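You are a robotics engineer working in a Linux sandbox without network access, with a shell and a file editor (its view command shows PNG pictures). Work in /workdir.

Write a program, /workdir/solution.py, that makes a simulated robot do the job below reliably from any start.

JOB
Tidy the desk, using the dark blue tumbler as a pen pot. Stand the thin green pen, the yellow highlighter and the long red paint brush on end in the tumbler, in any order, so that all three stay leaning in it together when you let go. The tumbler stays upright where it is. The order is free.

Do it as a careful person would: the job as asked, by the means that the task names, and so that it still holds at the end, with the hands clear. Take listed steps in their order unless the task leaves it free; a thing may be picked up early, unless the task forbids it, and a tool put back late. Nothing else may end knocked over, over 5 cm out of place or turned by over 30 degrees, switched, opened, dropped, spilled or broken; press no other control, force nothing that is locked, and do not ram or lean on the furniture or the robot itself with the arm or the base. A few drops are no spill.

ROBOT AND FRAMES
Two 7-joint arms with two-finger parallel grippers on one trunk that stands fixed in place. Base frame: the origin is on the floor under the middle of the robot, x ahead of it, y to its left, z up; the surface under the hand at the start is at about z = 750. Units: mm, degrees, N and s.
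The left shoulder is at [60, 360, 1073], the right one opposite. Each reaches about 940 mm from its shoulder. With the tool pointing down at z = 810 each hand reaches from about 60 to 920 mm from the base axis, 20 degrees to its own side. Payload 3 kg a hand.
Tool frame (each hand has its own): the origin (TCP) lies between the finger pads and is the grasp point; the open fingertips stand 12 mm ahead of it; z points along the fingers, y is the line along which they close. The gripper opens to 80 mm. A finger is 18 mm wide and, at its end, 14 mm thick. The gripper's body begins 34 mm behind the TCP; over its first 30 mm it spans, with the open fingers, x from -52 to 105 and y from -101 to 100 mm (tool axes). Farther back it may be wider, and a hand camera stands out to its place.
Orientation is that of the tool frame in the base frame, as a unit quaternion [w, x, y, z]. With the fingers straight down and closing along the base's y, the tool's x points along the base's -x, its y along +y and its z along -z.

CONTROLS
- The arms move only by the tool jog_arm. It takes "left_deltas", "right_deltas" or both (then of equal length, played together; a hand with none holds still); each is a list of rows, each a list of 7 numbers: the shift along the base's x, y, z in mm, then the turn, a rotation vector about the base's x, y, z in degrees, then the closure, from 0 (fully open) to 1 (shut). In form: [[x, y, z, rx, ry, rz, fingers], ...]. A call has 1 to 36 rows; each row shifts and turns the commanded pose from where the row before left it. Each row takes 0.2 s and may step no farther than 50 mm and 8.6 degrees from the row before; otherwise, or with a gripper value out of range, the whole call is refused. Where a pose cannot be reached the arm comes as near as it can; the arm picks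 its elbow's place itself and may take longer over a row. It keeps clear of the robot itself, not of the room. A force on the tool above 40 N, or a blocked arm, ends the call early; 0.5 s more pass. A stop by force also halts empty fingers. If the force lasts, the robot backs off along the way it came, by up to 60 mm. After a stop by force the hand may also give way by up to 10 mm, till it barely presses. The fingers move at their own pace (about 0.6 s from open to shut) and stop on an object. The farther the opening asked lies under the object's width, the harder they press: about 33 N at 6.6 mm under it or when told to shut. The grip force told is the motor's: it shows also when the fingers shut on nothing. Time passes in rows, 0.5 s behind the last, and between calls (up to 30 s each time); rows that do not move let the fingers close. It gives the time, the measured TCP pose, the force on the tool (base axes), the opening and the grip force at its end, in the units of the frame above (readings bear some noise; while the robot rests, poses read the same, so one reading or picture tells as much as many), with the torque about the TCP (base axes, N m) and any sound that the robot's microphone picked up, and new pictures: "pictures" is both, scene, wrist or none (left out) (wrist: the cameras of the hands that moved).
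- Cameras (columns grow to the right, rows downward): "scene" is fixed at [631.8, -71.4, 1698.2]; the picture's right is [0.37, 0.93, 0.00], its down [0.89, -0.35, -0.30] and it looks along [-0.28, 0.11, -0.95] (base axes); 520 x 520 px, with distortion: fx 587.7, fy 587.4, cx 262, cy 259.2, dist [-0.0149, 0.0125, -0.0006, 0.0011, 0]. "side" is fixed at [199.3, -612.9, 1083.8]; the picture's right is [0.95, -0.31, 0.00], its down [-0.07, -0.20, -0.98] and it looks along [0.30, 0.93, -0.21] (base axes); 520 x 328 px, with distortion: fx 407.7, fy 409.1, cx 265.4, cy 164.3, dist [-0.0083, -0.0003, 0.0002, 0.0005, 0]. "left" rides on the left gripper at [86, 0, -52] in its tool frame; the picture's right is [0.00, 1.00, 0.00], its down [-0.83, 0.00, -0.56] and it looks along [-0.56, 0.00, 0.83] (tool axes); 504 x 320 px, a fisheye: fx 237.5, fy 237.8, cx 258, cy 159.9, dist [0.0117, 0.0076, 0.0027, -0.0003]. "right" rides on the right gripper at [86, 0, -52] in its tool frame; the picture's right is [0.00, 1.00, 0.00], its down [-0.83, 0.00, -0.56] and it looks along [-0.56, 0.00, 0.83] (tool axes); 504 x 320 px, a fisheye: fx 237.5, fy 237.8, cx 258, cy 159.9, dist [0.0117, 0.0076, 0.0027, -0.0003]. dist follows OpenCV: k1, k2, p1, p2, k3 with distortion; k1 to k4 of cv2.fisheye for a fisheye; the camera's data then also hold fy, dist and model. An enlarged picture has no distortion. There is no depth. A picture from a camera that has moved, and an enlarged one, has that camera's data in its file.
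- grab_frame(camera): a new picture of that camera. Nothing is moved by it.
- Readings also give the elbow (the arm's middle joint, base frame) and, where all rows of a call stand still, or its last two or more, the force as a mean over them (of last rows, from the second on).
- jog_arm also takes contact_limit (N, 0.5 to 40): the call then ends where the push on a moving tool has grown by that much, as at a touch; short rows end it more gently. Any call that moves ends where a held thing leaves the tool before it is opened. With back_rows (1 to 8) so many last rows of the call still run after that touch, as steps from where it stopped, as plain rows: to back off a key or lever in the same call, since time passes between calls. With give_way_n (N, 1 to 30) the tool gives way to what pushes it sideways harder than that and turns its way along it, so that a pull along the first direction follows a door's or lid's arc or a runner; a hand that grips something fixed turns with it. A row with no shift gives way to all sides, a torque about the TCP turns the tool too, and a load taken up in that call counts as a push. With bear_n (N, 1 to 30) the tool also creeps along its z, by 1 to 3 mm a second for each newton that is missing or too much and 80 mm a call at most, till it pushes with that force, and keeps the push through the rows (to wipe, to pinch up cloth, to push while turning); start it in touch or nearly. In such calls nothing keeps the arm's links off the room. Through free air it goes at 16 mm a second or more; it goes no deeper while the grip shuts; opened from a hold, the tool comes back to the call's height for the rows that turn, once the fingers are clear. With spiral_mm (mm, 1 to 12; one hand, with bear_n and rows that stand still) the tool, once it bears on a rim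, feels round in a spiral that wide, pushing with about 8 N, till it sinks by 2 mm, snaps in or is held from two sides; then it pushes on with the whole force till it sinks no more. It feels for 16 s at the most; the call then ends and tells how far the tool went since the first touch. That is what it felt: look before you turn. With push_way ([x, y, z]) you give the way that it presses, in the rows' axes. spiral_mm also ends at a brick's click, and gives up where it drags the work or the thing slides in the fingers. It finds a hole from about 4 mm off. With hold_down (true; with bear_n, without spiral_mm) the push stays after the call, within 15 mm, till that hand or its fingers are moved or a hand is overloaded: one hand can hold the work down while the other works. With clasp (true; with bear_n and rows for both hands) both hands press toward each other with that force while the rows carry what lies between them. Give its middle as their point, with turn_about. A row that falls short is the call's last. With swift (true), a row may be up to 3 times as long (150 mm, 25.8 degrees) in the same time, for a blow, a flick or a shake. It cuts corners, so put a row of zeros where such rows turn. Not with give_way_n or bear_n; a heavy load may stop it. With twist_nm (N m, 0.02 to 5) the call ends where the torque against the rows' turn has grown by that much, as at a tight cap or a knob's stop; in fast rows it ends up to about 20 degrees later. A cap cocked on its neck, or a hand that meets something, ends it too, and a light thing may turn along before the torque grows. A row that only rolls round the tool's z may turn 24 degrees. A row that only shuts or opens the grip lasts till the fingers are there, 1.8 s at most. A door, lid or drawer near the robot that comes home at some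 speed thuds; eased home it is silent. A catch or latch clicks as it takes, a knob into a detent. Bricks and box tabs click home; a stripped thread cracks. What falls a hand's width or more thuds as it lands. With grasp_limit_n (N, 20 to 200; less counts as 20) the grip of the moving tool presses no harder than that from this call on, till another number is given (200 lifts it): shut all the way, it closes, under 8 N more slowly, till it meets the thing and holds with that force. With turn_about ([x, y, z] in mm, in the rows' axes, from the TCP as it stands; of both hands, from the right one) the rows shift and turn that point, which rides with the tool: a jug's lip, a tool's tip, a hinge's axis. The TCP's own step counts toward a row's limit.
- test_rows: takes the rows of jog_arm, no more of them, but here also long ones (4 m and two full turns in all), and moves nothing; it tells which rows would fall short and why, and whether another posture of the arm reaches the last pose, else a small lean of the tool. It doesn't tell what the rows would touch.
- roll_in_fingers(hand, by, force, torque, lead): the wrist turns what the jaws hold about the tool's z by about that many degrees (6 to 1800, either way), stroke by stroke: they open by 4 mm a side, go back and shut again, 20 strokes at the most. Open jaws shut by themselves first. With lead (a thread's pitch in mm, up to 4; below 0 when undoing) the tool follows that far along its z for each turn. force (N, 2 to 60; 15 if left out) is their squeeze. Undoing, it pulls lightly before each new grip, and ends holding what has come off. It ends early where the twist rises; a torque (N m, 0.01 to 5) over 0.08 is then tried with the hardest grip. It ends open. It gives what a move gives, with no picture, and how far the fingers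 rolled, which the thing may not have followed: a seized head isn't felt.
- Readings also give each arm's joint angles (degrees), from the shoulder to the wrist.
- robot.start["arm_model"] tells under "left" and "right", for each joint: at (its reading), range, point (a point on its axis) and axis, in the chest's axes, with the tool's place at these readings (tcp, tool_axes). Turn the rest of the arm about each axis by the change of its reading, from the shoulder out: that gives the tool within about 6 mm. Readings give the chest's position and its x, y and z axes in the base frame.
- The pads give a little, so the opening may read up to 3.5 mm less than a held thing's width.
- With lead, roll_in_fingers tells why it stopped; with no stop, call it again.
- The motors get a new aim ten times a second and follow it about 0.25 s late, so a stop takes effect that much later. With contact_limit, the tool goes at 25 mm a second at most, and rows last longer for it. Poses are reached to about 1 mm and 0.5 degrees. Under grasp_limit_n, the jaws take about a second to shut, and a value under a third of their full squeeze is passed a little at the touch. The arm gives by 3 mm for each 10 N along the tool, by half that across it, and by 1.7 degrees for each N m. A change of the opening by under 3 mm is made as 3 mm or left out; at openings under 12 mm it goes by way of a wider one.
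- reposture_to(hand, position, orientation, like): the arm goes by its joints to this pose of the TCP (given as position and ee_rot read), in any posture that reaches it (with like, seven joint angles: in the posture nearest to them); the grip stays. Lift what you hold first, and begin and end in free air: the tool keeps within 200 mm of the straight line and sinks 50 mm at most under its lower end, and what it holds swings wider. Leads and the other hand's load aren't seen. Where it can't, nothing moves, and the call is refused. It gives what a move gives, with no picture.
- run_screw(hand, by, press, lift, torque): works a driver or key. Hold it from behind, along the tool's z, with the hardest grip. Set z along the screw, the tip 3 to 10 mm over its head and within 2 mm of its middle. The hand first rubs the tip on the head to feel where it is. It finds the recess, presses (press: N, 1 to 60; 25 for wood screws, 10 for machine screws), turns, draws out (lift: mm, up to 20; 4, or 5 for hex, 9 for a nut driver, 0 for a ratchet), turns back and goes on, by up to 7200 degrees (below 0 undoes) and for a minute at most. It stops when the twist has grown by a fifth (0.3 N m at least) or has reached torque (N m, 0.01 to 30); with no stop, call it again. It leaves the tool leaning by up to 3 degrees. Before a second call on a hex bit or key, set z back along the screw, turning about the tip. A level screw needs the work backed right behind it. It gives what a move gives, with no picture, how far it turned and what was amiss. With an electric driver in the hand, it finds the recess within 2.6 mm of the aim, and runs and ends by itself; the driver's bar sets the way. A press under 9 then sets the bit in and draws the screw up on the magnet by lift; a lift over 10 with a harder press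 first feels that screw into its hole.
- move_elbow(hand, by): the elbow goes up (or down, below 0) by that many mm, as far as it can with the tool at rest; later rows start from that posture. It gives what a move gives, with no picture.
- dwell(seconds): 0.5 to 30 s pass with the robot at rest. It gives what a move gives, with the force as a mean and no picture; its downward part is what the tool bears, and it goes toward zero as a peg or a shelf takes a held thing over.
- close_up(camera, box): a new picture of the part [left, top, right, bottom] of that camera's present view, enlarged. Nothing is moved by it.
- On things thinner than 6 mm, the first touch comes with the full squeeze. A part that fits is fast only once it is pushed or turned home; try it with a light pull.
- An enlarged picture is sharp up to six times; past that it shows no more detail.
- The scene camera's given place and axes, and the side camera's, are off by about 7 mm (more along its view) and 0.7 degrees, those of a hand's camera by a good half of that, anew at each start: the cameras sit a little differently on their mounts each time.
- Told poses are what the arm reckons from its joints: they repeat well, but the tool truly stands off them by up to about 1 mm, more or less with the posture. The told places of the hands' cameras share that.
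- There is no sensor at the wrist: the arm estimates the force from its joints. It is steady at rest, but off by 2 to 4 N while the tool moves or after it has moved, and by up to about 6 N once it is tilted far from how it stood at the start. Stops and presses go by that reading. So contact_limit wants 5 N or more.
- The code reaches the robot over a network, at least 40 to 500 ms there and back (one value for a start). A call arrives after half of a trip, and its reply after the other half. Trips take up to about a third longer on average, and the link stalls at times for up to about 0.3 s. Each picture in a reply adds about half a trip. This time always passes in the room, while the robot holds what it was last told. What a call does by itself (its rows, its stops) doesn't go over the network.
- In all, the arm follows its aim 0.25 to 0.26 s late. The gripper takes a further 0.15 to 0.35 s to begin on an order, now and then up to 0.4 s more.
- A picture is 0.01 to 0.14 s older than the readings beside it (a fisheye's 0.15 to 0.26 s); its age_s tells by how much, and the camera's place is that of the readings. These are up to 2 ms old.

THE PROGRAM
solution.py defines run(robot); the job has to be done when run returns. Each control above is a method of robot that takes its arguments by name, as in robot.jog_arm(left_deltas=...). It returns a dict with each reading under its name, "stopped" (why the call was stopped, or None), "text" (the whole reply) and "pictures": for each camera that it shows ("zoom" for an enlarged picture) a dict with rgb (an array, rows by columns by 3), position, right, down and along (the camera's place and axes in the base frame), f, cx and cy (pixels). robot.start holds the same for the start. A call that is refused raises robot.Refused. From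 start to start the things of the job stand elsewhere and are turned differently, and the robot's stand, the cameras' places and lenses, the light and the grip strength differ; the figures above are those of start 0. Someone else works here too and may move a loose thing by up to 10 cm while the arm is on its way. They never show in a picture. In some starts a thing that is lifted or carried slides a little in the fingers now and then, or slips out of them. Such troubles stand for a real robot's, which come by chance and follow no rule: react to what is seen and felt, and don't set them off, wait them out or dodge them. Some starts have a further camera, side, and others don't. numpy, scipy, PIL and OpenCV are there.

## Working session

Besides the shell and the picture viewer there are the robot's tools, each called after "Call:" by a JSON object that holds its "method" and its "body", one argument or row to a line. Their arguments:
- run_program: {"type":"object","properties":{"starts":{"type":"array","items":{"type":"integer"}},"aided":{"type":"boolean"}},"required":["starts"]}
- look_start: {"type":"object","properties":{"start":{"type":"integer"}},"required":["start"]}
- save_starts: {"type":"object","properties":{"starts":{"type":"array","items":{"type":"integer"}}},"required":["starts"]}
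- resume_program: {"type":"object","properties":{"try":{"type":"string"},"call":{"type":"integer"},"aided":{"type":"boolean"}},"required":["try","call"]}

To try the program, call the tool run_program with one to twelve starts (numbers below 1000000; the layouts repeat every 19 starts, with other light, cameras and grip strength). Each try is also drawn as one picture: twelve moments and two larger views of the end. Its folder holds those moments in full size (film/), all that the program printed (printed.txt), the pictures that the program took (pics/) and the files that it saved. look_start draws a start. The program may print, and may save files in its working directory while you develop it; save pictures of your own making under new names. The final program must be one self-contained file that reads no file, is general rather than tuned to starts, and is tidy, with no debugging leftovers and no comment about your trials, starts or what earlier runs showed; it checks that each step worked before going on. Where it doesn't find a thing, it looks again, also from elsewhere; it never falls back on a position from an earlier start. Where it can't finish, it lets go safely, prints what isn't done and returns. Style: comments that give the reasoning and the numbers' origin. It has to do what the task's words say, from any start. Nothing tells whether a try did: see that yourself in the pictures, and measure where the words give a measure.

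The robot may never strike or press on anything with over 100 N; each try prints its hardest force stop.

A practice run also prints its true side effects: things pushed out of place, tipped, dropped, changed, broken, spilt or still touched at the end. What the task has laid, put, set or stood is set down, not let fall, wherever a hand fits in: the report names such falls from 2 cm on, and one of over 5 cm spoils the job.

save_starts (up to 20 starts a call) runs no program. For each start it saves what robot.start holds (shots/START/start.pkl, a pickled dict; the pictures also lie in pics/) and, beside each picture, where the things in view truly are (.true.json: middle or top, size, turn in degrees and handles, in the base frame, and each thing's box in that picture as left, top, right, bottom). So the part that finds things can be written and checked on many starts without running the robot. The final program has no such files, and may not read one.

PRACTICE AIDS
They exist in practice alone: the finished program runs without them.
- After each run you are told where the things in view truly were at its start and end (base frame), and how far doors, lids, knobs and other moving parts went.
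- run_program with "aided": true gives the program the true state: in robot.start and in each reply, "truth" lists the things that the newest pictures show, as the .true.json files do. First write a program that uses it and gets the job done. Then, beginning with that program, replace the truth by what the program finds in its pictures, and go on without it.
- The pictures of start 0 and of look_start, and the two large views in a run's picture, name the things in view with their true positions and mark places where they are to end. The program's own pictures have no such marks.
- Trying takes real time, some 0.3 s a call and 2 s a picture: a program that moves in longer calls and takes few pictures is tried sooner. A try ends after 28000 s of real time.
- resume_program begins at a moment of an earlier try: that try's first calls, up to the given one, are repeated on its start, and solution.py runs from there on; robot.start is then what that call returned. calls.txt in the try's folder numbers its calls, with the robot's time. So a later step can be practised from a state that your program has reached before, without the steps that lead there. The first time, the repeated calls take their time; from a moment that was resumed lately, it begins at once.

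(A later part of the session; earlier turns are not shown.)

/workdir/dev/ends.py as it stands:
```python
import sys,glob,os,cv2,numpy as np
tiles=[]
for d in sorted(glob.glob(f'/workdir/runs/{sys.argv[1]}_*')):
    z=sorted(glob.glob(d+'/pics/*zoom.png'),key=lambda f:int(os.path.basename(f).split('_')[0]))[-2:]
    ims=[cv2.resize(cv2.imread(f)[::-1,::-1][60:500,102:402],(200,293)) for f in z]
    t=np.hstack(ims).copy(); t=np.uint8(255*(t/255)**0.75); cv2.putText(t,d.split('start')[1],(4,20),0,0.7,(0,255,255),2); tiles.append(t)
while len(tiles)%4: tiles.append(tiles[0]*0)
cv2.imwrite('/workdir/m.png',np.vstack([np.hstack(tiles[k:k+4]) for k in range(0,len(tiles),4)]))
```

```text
truly, parts that move: upper boom arm turns from -20 (shut) to 45 (open) degrees: -0 at the start, -0 to -0 on the way, -0 at the end; lower boom arm turns from -25 (shut) to 20 (open) degrees: -0 at the start, -0 to -0 on the way, -0 at the end; microphone turns from -35 (shut) to 35 (open) degrees: -0 at the start, -0 to -0 on the way, -0 at the end; boom swivel turns from -20 (shut) to 75 (open) degrees: -0 at the start, -0 to -0 on the way, -0 at the end; black keyboard mute key slides from 0 (shut) to 4 (open) mm: -0 at the start, -0 to -0 on the way, -0 at the end; black keyboard number pad enter key slides from 0 (shut) to 4 (open) mm: -0 at the start, -0 to -0 on the way, -0 at the end; black keyboard calc key slides from 0 (shut) to 4 (open) mm: -0 at the start, -0 to -0 on the way, -0 at the end; black keyboard number pad dot key slides from 0 (shut) to 4 (open) mm: -0 at the start, -0 to -0 on the way, -0 at the end
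Fetching the highlighter: the highlighter is not where it was seen
Done: all three stand in the tumbler.

start 331401: the program ran to its end; ended at 382 s after 292 calls; force stops 0; side effects: none; picture: runs/039_start331401/film.png
truly, at the start (base frame, mm): pen middle [374.0, -125.0, 755.0], turned 88.0 degrees; travel tumbler middle [471.0, 17.0, 808.0], turned 76.0 degrees; highlighter middle [351.0, 70.0, 758.0], turned -162.0 degrees; paint brush middle [372.0, 130.0, 756.0], turned 0.0 degrees; lower boom arm middle [650.0, -206.0, 1029.0], turned to -0.0 degrees (shut -25.0, open 20.0); microphone middle [650.0, 497.0, 1174.0], turned to -0.0 degrees (shut -35.0, open 35.0); boom swivel middle [650.0, -215.0, 806.0], turned to -0.0 degrees (shut -20.0, open 75.0); computer mouse middle [465.0, 412.0, 773.0], turned -82.0 degrees; knotted sock middle [649.0, -211.0, 780.0]; leather wallet middle [663.0, 113.0, 757.0]; knotted sock middle [563.0, -227.0, 696.0]
truly, at the end (base frame, mm): pen middle [476.0, 34.0, 821.0], turned -153.0 degrees; travel tumbler middle [471.0, 17.0, 808.0], turned 76.0 degrees; highlighter middle [480.0, 8.0, 814.0], turned -57.0 degrees; paint brush middle [482.0, 25.0, 841.0], turned 19.0 degrees; lower boom arm middle [650.0, -206.0, 1029.0], turned to -0.0 degrees (shut -25.0, open 20.0); microphone middle [650.0, 497.0, 1174.0], turned to -0.0 degrees (shut -35.0, open 35.0); mouse wheel middle [495.0, 416.0, 784.0], turned to 0.0 degrees (shut 0.0, open 360.0); computer mouse middle [465.0, 412.0, 773.0], turned -82.0 degrees; black keyboard mute key middle [450.0, 572.0, 774.0], slid to -0.0 (shut 0.0, open 4.0); black keyboard number pad enter key middle [469.0, 572.0, 774.0], slid to -0.0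 (shut 0.0, open 4.0); boom swivel middle [650.0, -215.0, 806.0], turned to -0.0 degrees (shut -20.0, open 75.0); black keyboard calc key middle [488.0, 573.0, 774.0], slid to -0.0 (shut 0.0, open 4.0); black keyboard number pad dot key middle [450.0, 591.0, 774.0], slid to -0.0 (shut 0.0, open 4.0); black keyboard plus key middle [507.0, 573.0, 774.0], slid to -0.0 (shut 0.0, open 4.0); black keyboard number pad three key middle [469.0, 591.0, 774.0], slid to -0.0 (shut 0.0, open 4.0); black keyboard number pad minus key middle [526.0, 574.0, 774.0], slid to -0.0 (shut 0.0, open 4.0)
truly, parts that move: lower boom arm turns from -25 (shut) to 20 (open) degrees: -0 at the start, -0 to -0 on the way, -0 at the end; microphone turns from -35 (shut) to 35 (open) degrees: -0 at the start, -0 to -0 on the way, -0 at the end; boom swivel turns from -20 (shut) to 75 (open) degrees: -0 at the start, -0 to -0 on the way, -0 at the end; black keyboard mute key slides from 0 (shut) to 4 (open) mm: -0 at the start, -0 to -0 on the way, -0 at the end; black keyboard number pad enter key slides from 0 (shut) to 4 (open) mm: -0 at the start, -0 to -0 on the way, -0 at the end; black keyboard calc key slides from 0 (shut) to 4 (open) mm: -0 at the start, -0 to -0 on the way, -0 at the end; black keyboard number pad dot key slides from 0 (shut) to 4 (open) mm: -0 at the start, -0 to -0 on the way, -0 at the end; black keyboard plus key slides from 0 (shut) to 4 (open) mm: -0 at the start, -0 to -0 on the way, -0 at the end
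Done: all three stand in the tumbler.

start 443015: the program ran to its end; ended at 310 s after 255 calls; force stops 0; side effects: none; picture: runs/039_start443015/film.png
truly, at the start (base frame, mm): pen middle [521.0, 210.0, 755.0], turned 14.0 degrees; travel tumbler middle [511.0, -15.0, 808.0], turned 109.0 degrees; highlighter middle [424.0, -136.0, 758.0], turned 104.0 degrees; paint brush middle [422.0, 144.0, 756.0], turned -92.0 degrees; lower boom arm middle [650.0, -206.0, 1029.0], turned to -0.0 degrees (shut -25.0, open 20.0); microphone middle [650.0, 497.0, 1174.0], turned to -0.0 degrees (shut -35.0, open 35.0); upper boom arm middle [648.0, 82.0, 1251.0], turned to -0.0 degrees (shut -20.0, open 45.0); boom swivel middle [650.0, -215.0, 806.0], turned to -0.0 degrees (shut -20.0, open 75.0); knotted sock middle [649.0, -211.0, 780.0]; mouse wheel middle [495.0, 416.0, 784.0], turned to 0.0 degrees (shut 0.0, open 360.0); knotted sock middle [563.0, -227.0, 696.0]; computer mouse middle [465.0, 412.0, 773.0], turned -82.0 degrees; leather wallet middle [663.0, 113.0, 757.0]
truly, at the end (base frame, mm): pen middle [512.0, -32.0, 820.0], turned 23.0 degrees; travel tumbler middle [511.0, -15.0, 808.0], turned 109.0 degrees; highlighter middle [518.0, -8.0, 814.0], turned -106.0 degrees; paint brush middle [518.0, -19.0, 843.0], turned 18.0 degrees; lower boom arm middle [650.0, -206.0, 1029.0], turned to -0.0 degrees (shut -25.0, open 20.0); microphone middle [650.0, 497.0, 1174.0], turned to -0.0 degrees (shut -35.0, open 35.0); mouse wheel middle [495.0, 416.0, 784.0], turned to 0.0 degrees (shut 0.0, open 360.0); computer mouse middle [465.0, 412.0, 773.0], turned -82.0 degrees; black keyboard mute key middle [450.0, 572.0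, 774.0], slid to -0.0 (shut 0.0, open 4.0); black keyboard number pad enter key middle [469.0, 572.0, 774.0], slid to -0.0 (shut 0.0, open 4.0); boom swivel middle [650.0, -215.0, 806.0], turned to -0.0 degrees (shut -20.0, open 75.0); black keyboard calc key middle [488.0, 573.0, 774.0], slid to -0.0 (shut 0.0, open 4.0); black keyboard number pad dot key middle [450.0, 591.0, 774.0], slid to -0.0 (shut 0.0, open 4.0); black keyboard plus key middle [507.0, 573.0, 774.0], slid to -0.0 (shut 0.0, open 4.0); black keyboard number pad three key middle [469.0, 591.0, 774.0], slid to -0.0 (shut 0.0, open 4.0); black keyboard number pad minus key middle [526.0, 574.0, 774.0], slid to -0.0 (shut 0.0, open 4.0)
truly, parts that move: lower boom arm turns from -25 (shut) to 20 (open) degrees: -0 at the start, -0 to -0 on the way, -0 at the end; microphone turns from -35 (shut) to 35 (open) degrees: -0 at the start, -0 to -0 on the way, -0 at the end; upper boom arm turns from -20 (shut) to 45 (open) degrees: -0 at the start, -0 to -0 on the way, -0 at the end; boom swivel turns from -20 (shut) to 75 (open) degrees: -0 at the start, -0 to -0 on the way, -0 at the end; mouse wheel turns from 0 (shut) to 360 (open) degrees: 0 at the start, 0 to 0 on the way, 0 at the end; black keyboard mute key slides from 0 (shut) to 4 (open) mm: -0 at the start, -0 to -0 on the way, -0 at the end; black keyboard number pad enter key slides from 0 (shut) to 4 (open) mm: -0 at the start, -0 to -0 on the way, -0 at the end; black keyboard calc key slides from 0 (shut) to 4 (open) mm: -0 at the start, -0 to -0 on the way, -0 at the end
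Done: all three stand in the tumbler.

start 554629: the program ran to its end; ended at 348 s after 242 calls; force stops 0; side effects: none; picture: runs/039_start554629/film.png
truly, at the start (base frame, mm): pen middle [409.0, -28.0, 755.0], turned -72.0 degrees; travel tumbler middle [638.0, 39.0, 808.0], turned -101.0 degrees; highlighter middle [455.0, 135.0, 758.0], turned -7.0 degrees; paint brush middle [422.0, 180.0, 756.0], turned 0.0 degrees; lower boom arm middle [700.0, -156.0, 1029.0], turned to -0.0 degrees (shut -25.0, open 20.0); upper boom arm middle [698.0, 132.0, 1251.0], turned to -0.0 degrees (shut -20.0, open 45.0); microphone middle [700.0, 547.0, 1174.0], turned to -0.0 degrees (shut -35.0, open 35.0); mouse wheel middle [545.0, 466.0, 784.0], turned to 0.0 degrees (shut 0.0, open 360.0); computer mouse middle [515.0, 462.0, 773.0], turned -82.0 degrees; boom swivel middle [700.0, -165.0, 806.0], turned to -0.0 degrees (shut -20.0, open 75.0); knotted sock middle [699.0, -161.0, 780.0]
truly, at the end (base frame, mm): pen middle [652.0, 44.0, 818.0], turned 132.0 degrees; travel tumbler middle [638.0, 39.0, 808.0], turned -101.0 degrees; highlighter middle [647.0, 28.0, 815.0], turned -48.0 degrees; paint brush middle [638.0, 19.0, 840.0], turned -60.0 degrees; lower boom arm middle [700.0, -156.0, 1029.0], turned to -0.0 degrees (shut -25.0, open 20.0); mouse wheel middle [545.0, 466.0, 784.0], turned to 0.0 degrees (shut 0.0, open 360.0); computer mouse middle [515.0, 462.0, 773.0], turned -82.0 degrees; microphone middle [700.0, 547.0, 1174.0], turned to -0.0 degrees (shut -35.0, open 35.0); black keyboard mute key middle [500.0, 622.0, 774.0], slid to -0.0 (shut 0.0, open 4.0); black keyboard number pad enter key middle [519.0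, 622.0, 774.0], slid to -0.0 (shut 0.0, open 4.0); black keyboard calc key middle [538.0, 623.0, 774.0], slid to -0.0 (shut 0.0, open 4.0); black keyboard number pad dot key middle [500.0, 641.0, 774.0], slid to -0.0 (shut 0.0, open 4.0); upper boom arm middle [698.0, 132.0, 1251.0], turned to -0.0 degrees (shut -20.0, open 45.0); boom swivel middle [700.0, -165.0, 806.0], turned to -0.0 degrees (shut -20.0, open 75.0); black keyboard number pad three key middle [519.0, 641.0, 774.0], slid to -0.0 (shut 0.0, open 4.0); black keyboard plus key middle [557.0, 623.0, 774.0], slid to -0.0 (shut 0.0, open 4.0)
truly, parts that move: lower boom arm turns from -25 (shut) to 20 (open) degrees: -0 at the start, -0 to -0 on the way, -0 at the end; upper boom arm turns from -20 (shut) to 45 (open) degrees: -0 at the start, -0 to -0 on the way, -0 at the end; microphone turns from -35 (shut) to 35 (open) degrees: -0 at the start, -0 to -0 on the way, -0 at the end; mouse wheel turns from 0 (shut) to 360 (open) degrees: 0 at the start, 0 to 0 on the way, 0 at the end; boom swivel turns from -20 (shut) to 75 (open) degrees: -0 at the start, -0 to -0 on the way, -0 at the end; black keyboard mute key slides from 0 (shut) to 4 (open) mm: -0 at the start, -0 to -0 on the way, -0 at the end; black keyboard number pad enter key slides from 0 (shut) to 4 (open) mm: -0 at the start, -0 to -0 on the way, -0 at the end; black keyboard calc key slides from 0 (shut) to 4 (open) mm: -0 at the start, -0 to -0 on the way, -0 at the end
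Done: all three stand in the tumbler.

start 666243: the program ran to its end; ended at 390 s after 273 calls; force stops 0; side effects: none; picture: runs/039_start666243/film.png
truly, at the start (base frame, mm): pen middle [404.0, -22.0, 755.0], turned 114.0 degrees; travel tumbler middle [656.0, -53.0, 808.0], turned -112.0 degrees; highlighter middle [530.0, -97.0, 758.0], turned 124.0 degrees; paint brush middle [422.0, 80.0, 756.0], turned 0.0 degrees; lower boom arm middle [700.0, -256.0, 1029.0], turned to -0.0 degrees (shut -25.0, open 20.0); microphone middle [700.0, 447.0, 1174.0], turned to -0.0 degrees (shut -35.0, open 35.0); upper boom arm middle [698.0, 32.0, 1251.0], turned to -0.0 degrees (shut -20.0, open 45.0); boom swivel middle [700.0, -265.0, 806.0], turned to -0.0 degrees (shut -20.0, open 75.0); computer mouse middle [515.0, 362.0, 773.0], turned -82.0 degrees; knotted sock middle [699.0, -261.0, 780.0]
truly, at the end (base frame, mm): pen middle [666.0, -54.0, 818.0], turned -127.0 degrees; travel tumbler middle [656.0, -53.0, 808.0], turned -112.0 degrees; highlighter middle [661.0, -43.0, 814.0], turned 68.0 degrees; paint brush middle [665.0, -71.0, 840.0], turned -33.0 degrees; lower boom arm middle [700.0, -256.0, 1029.0], turned to -0.0 degrees (shut -25.0, open 20.0); microphone middle [700.0, 447.0, 1174.0], turned to -0.0 degrees (shut -35.0, open 35.0); mouse wheel middle [545.0, 366.0, 784.0], turned to 0.0 degrees (shut 0.0, open 360.0); computer mouse middle [515.0, 362.0, 773.0], turned -82.0 degrees; black keyboard mute key middle [500.0, 522.0, 774.0], slid to -0.0 (shut 0.0, open 4.0); black keyboard number pad enter key middle [519.0, 522.0, 774.0], slid to -0.0 (shut 0.0, open 4.0); black keyboard number pad dot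 key middle [500.0, 541.0, 774.0], slid to -0.0 (shut 0.0, open 4.0); black keyboard calc key middle [538.0, 523.0, 774.0], slid to -0.0 (shut 0.0, open 4.0); black keyboard number pad three key middle [519.0, 541.0, 774.0], slid to -0.0 (shut 0.0, open 4.0); black keyboard number pad zero key middle [499.0, 560.0, 774.0], slid to -0.0 (shut 0.0, open 4.0); black keyboard plus key middle [557.0, 523.0, 774.0], slid to -0.0 (shut 0.0, open 4.0); black keyboard number pad six key middle [538.0, 542.0, 774.0], slid to -0.0 (shut 0.0, open 4.0)
truly, parts that move: lower boom arm turns from -25 (shut) to 20 (open) degrees: -0 at the start, -0 to -0 on the way, -0 at the end; microphone turns from -35 (shut) to 35 (open) degrees: -0 at the start, -0 to -0 on the way, -0 at the end; upper boom arm turns from -20 (shut) to 45 (open) degrees: -0 at the start, -0 to -0 on the way, -0 at the end; boom swivel turns from -20 (shut) to 75 (open) degrees: -0 at the start, -0 to -0 on the way, -0 at the end; black keyboard mute key slides from 0 (shut) to 4 (open) mm: -0 at the start, -0 to -0 on the way, -0 at the end; black keyboard number pad enter key slides from 0 (shut) to 4 (open) mm: -0 at the start, -0 to -0 on the way, -0 at the end; black keyboard number pad dot key slides from 0 (shut) to 4 (open) mm: -0 at the start, -0 to -0 on the way, -0 at the end; black keyboard calc key slides from 0 (shut) to 4 (open) mm: -0 at the start, -0 to -0 on the way, -0 at the end
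Fetching the highlighter: the highlighter is not where it was seen
Done: all three stand in the tumbler.

start 777857: the program ran to its end; ended at 481 s after 342 calls; force stops 0; side effects: none; picture: runs/039_start777857/film.png
truly, at the start (base frame, mm): pen middle [342.0, 23.0, 755.0], turned -153.0 degrees; travel tumbler middle [516.0, -30.0, 808.0], turned -48.0 degrees; highlighter middle [514.0, -127.0, 758.0], turned 170.0 degrees; paint brush middle [352.0, 166.0, 756.0], turned 22.0 degrees; lower boom arm middle [650.0, -206.0, 1029.0], turned to -0.0 degrees (shut -25.0, open 20.0); upper boom arm middle [648.0, 82.0, 1251.0], turned to -0.0 degrees (shut -20.0, open 45.0); microphone middle [650.0, 497.0, 1174.0], turned to -0.0 degrees (shut -35.0, open 35.0); boom swivel middle [650.0, -215.0, 806.0], turned to -0.0 degrees (shut -20.0, open 75.0); computer mouse middle [465.0, 412.0, 773.0], turned -82.0 degrees; knotted sock middle [649.0, -211.0, 780.0]; leather wallet middle [663.0, 114.0, 757.0]; knotted sock middle [563.0, -227.0, 696.0]
truly, at the end (base frame, mm): pen middle [506.0, -23.0, 818.0], turned -94.0 degrees; travel tumbler middle [516.0, -30.0, 808.0], turned -48.0 degrees; highlighter middle [521.0, -20.0, 814.0], turned 52.0 degrees; paint brush middle [508.0, -27.0, 842.0], turned 129.0 degrees; lower boom arm middle [650.0, -206.0, 1029.0], turned to -0.0 degrees (shut -25.0, open 20.0); microphone middle [650.0, 497.0, 1174.0], turned to -0.0 degrees (shut -35.0, open 35.0); mouse wheel middle [495.0, 416.0, 784.0], turned to 0.0 degrees (shut 0.0, open 360.0); computer mouse middle [465.0, 412.0, 773.0], turned -82.0 degrees; black keyboard mute key middle [450.0, 572.0, 774.0], slid to -0.0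 (shut 0.0, open 4.0); black keyboard number pad enter key middle [469.0, 572.0, 774.0], slid to -0.0 (shut 0.0, open 4.0); boom swivel middle [650.0, -215.0, 806.0], turned to -0.0 degrees (shut -20.0, open 75.0); black keyboard calc key middle [488.0, 573.0, 774.0], slid to -0.0 (shut 0.0, open 4.0); black keyboard number pad dot key middle [449.0, 591.0, 774.0], slid to -0.0 (shut 0.0, open 4.0); black keyboard plus key middle [507.0, 573.0, 774.0], slid to -0.0 (shut 0.0, open 4.0); black keyboard number pad three key middle [468.0, 591.0, 774.0], slid to -0.0 (shut 0.0, open 4.0); black keyboard number pad minus key middle [526.0, 574.0, 774.0], slid to -0.0 (shut 0.0, open 4.0)
truly, parts that move: lower boom arm turns from -25 (shut) to 20 (open) degrees: -0 at the start, -0 to -0 on the way, -0 at the end; upper boom arm turns from -20 (shut) to 45 (open) degrees: -0 at the start, -0 to -0 on the way, -0 at the end; microphone turns from -35 (shut) to 35 (open) degrees: -0 at the start, -0 to -0 on the way, -0 at the end; boom swivel turns from -20 (shut) to 75 (open) degrees: -0 at the start, -0 to -0 on the way, -0 at the end; black keyboard mute key slides from 0 (shut) to 4 (open) mm: -0 at the start, -0 to -0 on the way, -0 at the end; black keyboard number pad enter key slides from 0 (shut) to 4 (open) mm: -0 at the start, -0 to -0 on the way, -0 at the end; black keyboard calc key slides from 0 (shut) to 4 (open) mm: -0 at the start, -0 to -0 on the way, -0 at the end; black keyboard number pad dot key slides from 0 (shut) to 4 (open) mm: -0 at the start, -0 to -0 on the way, -0 at the end
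Done: all three stand in the tumbler.
```

```bash
cd /workdir && python3 dev/ends.py 039 && md5sum solution.py dev/final_v7.py && echo "slips:" && grep -c "left the tool\|slipped" runs/03[349]_*/printed.txt | grep -v ":0" ; echo "moved:"; grep -c "not where" runs/03[349]_*/printed.txt | grep -v ":0" | wc -l; cat runs/03[349]_*/printed.txt | sed 's/Fetching the [a-z ]*: //' | sort | uniq -c; grep -nE "open\(|pickle|truth|import os|import sys" solution.py
```

```text
bcb525d4e8cfb5d3c666858e87366ac2  solution.py
bcb525d4e8cfb5d3c666858e87366ac2  dev/final_v7.py
slips:
runs/033_start11401/printed.txt:1
runs/033_start11405/printed.txt:2
runs/034_start11415/printed.txt:2
moved:
12
     31 Done: all three stand in the tumbler.
      5 stopped in row 4 (left hand): the held thing left the tool; the commanded pose is now the measured one
      8 the highlighter is not where it was seen
      1 the paint brush is not where it was seen
      3 the pen is not where it was seen
```

View /workdir/m.png

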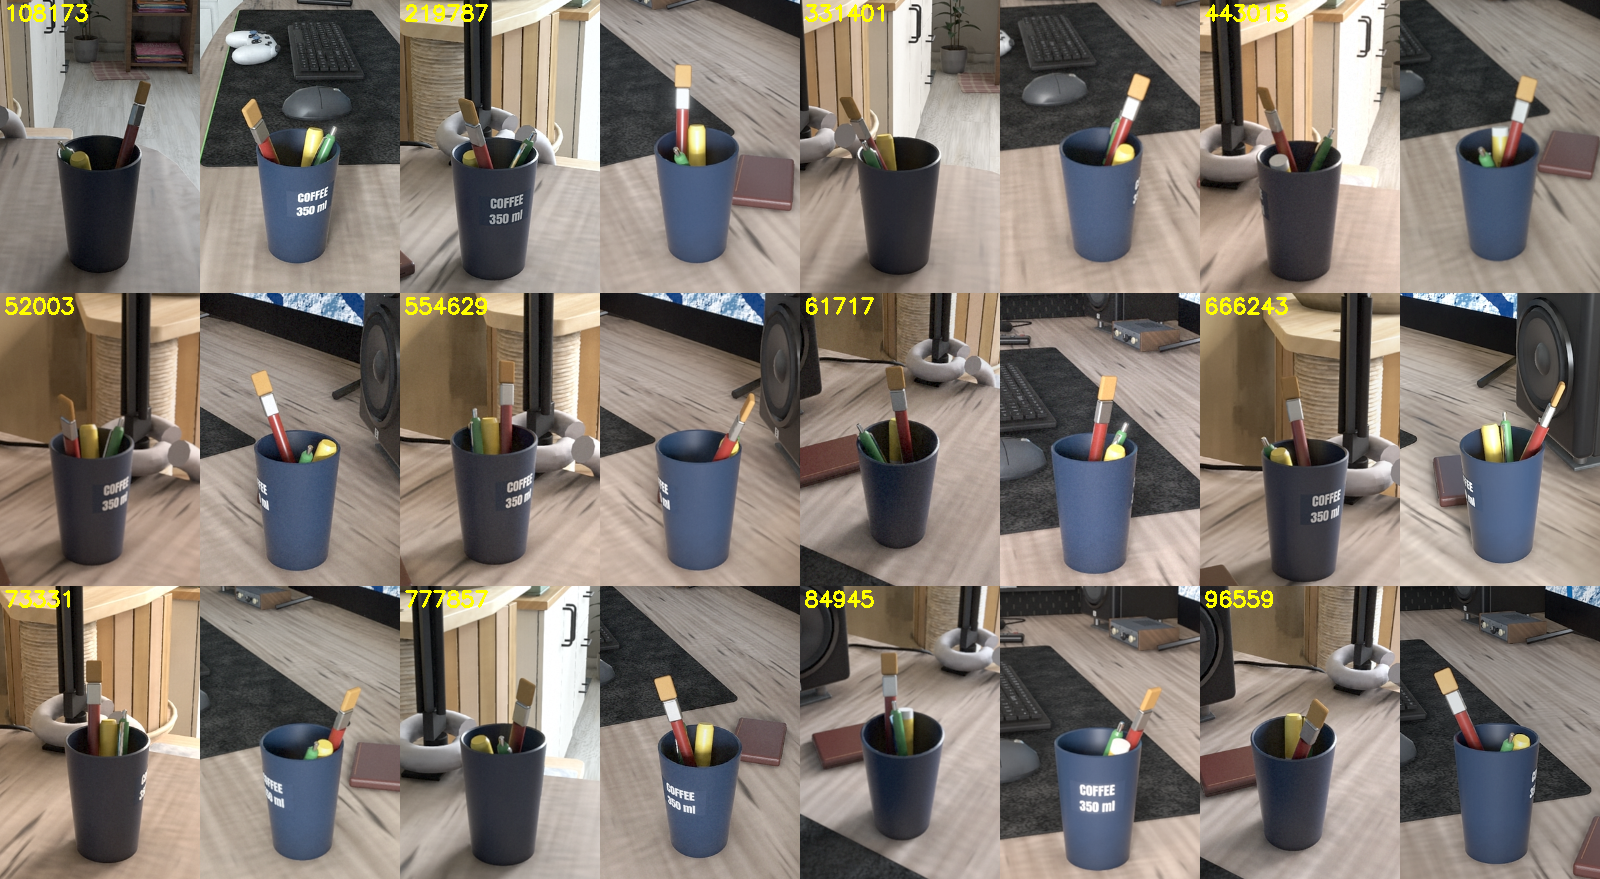

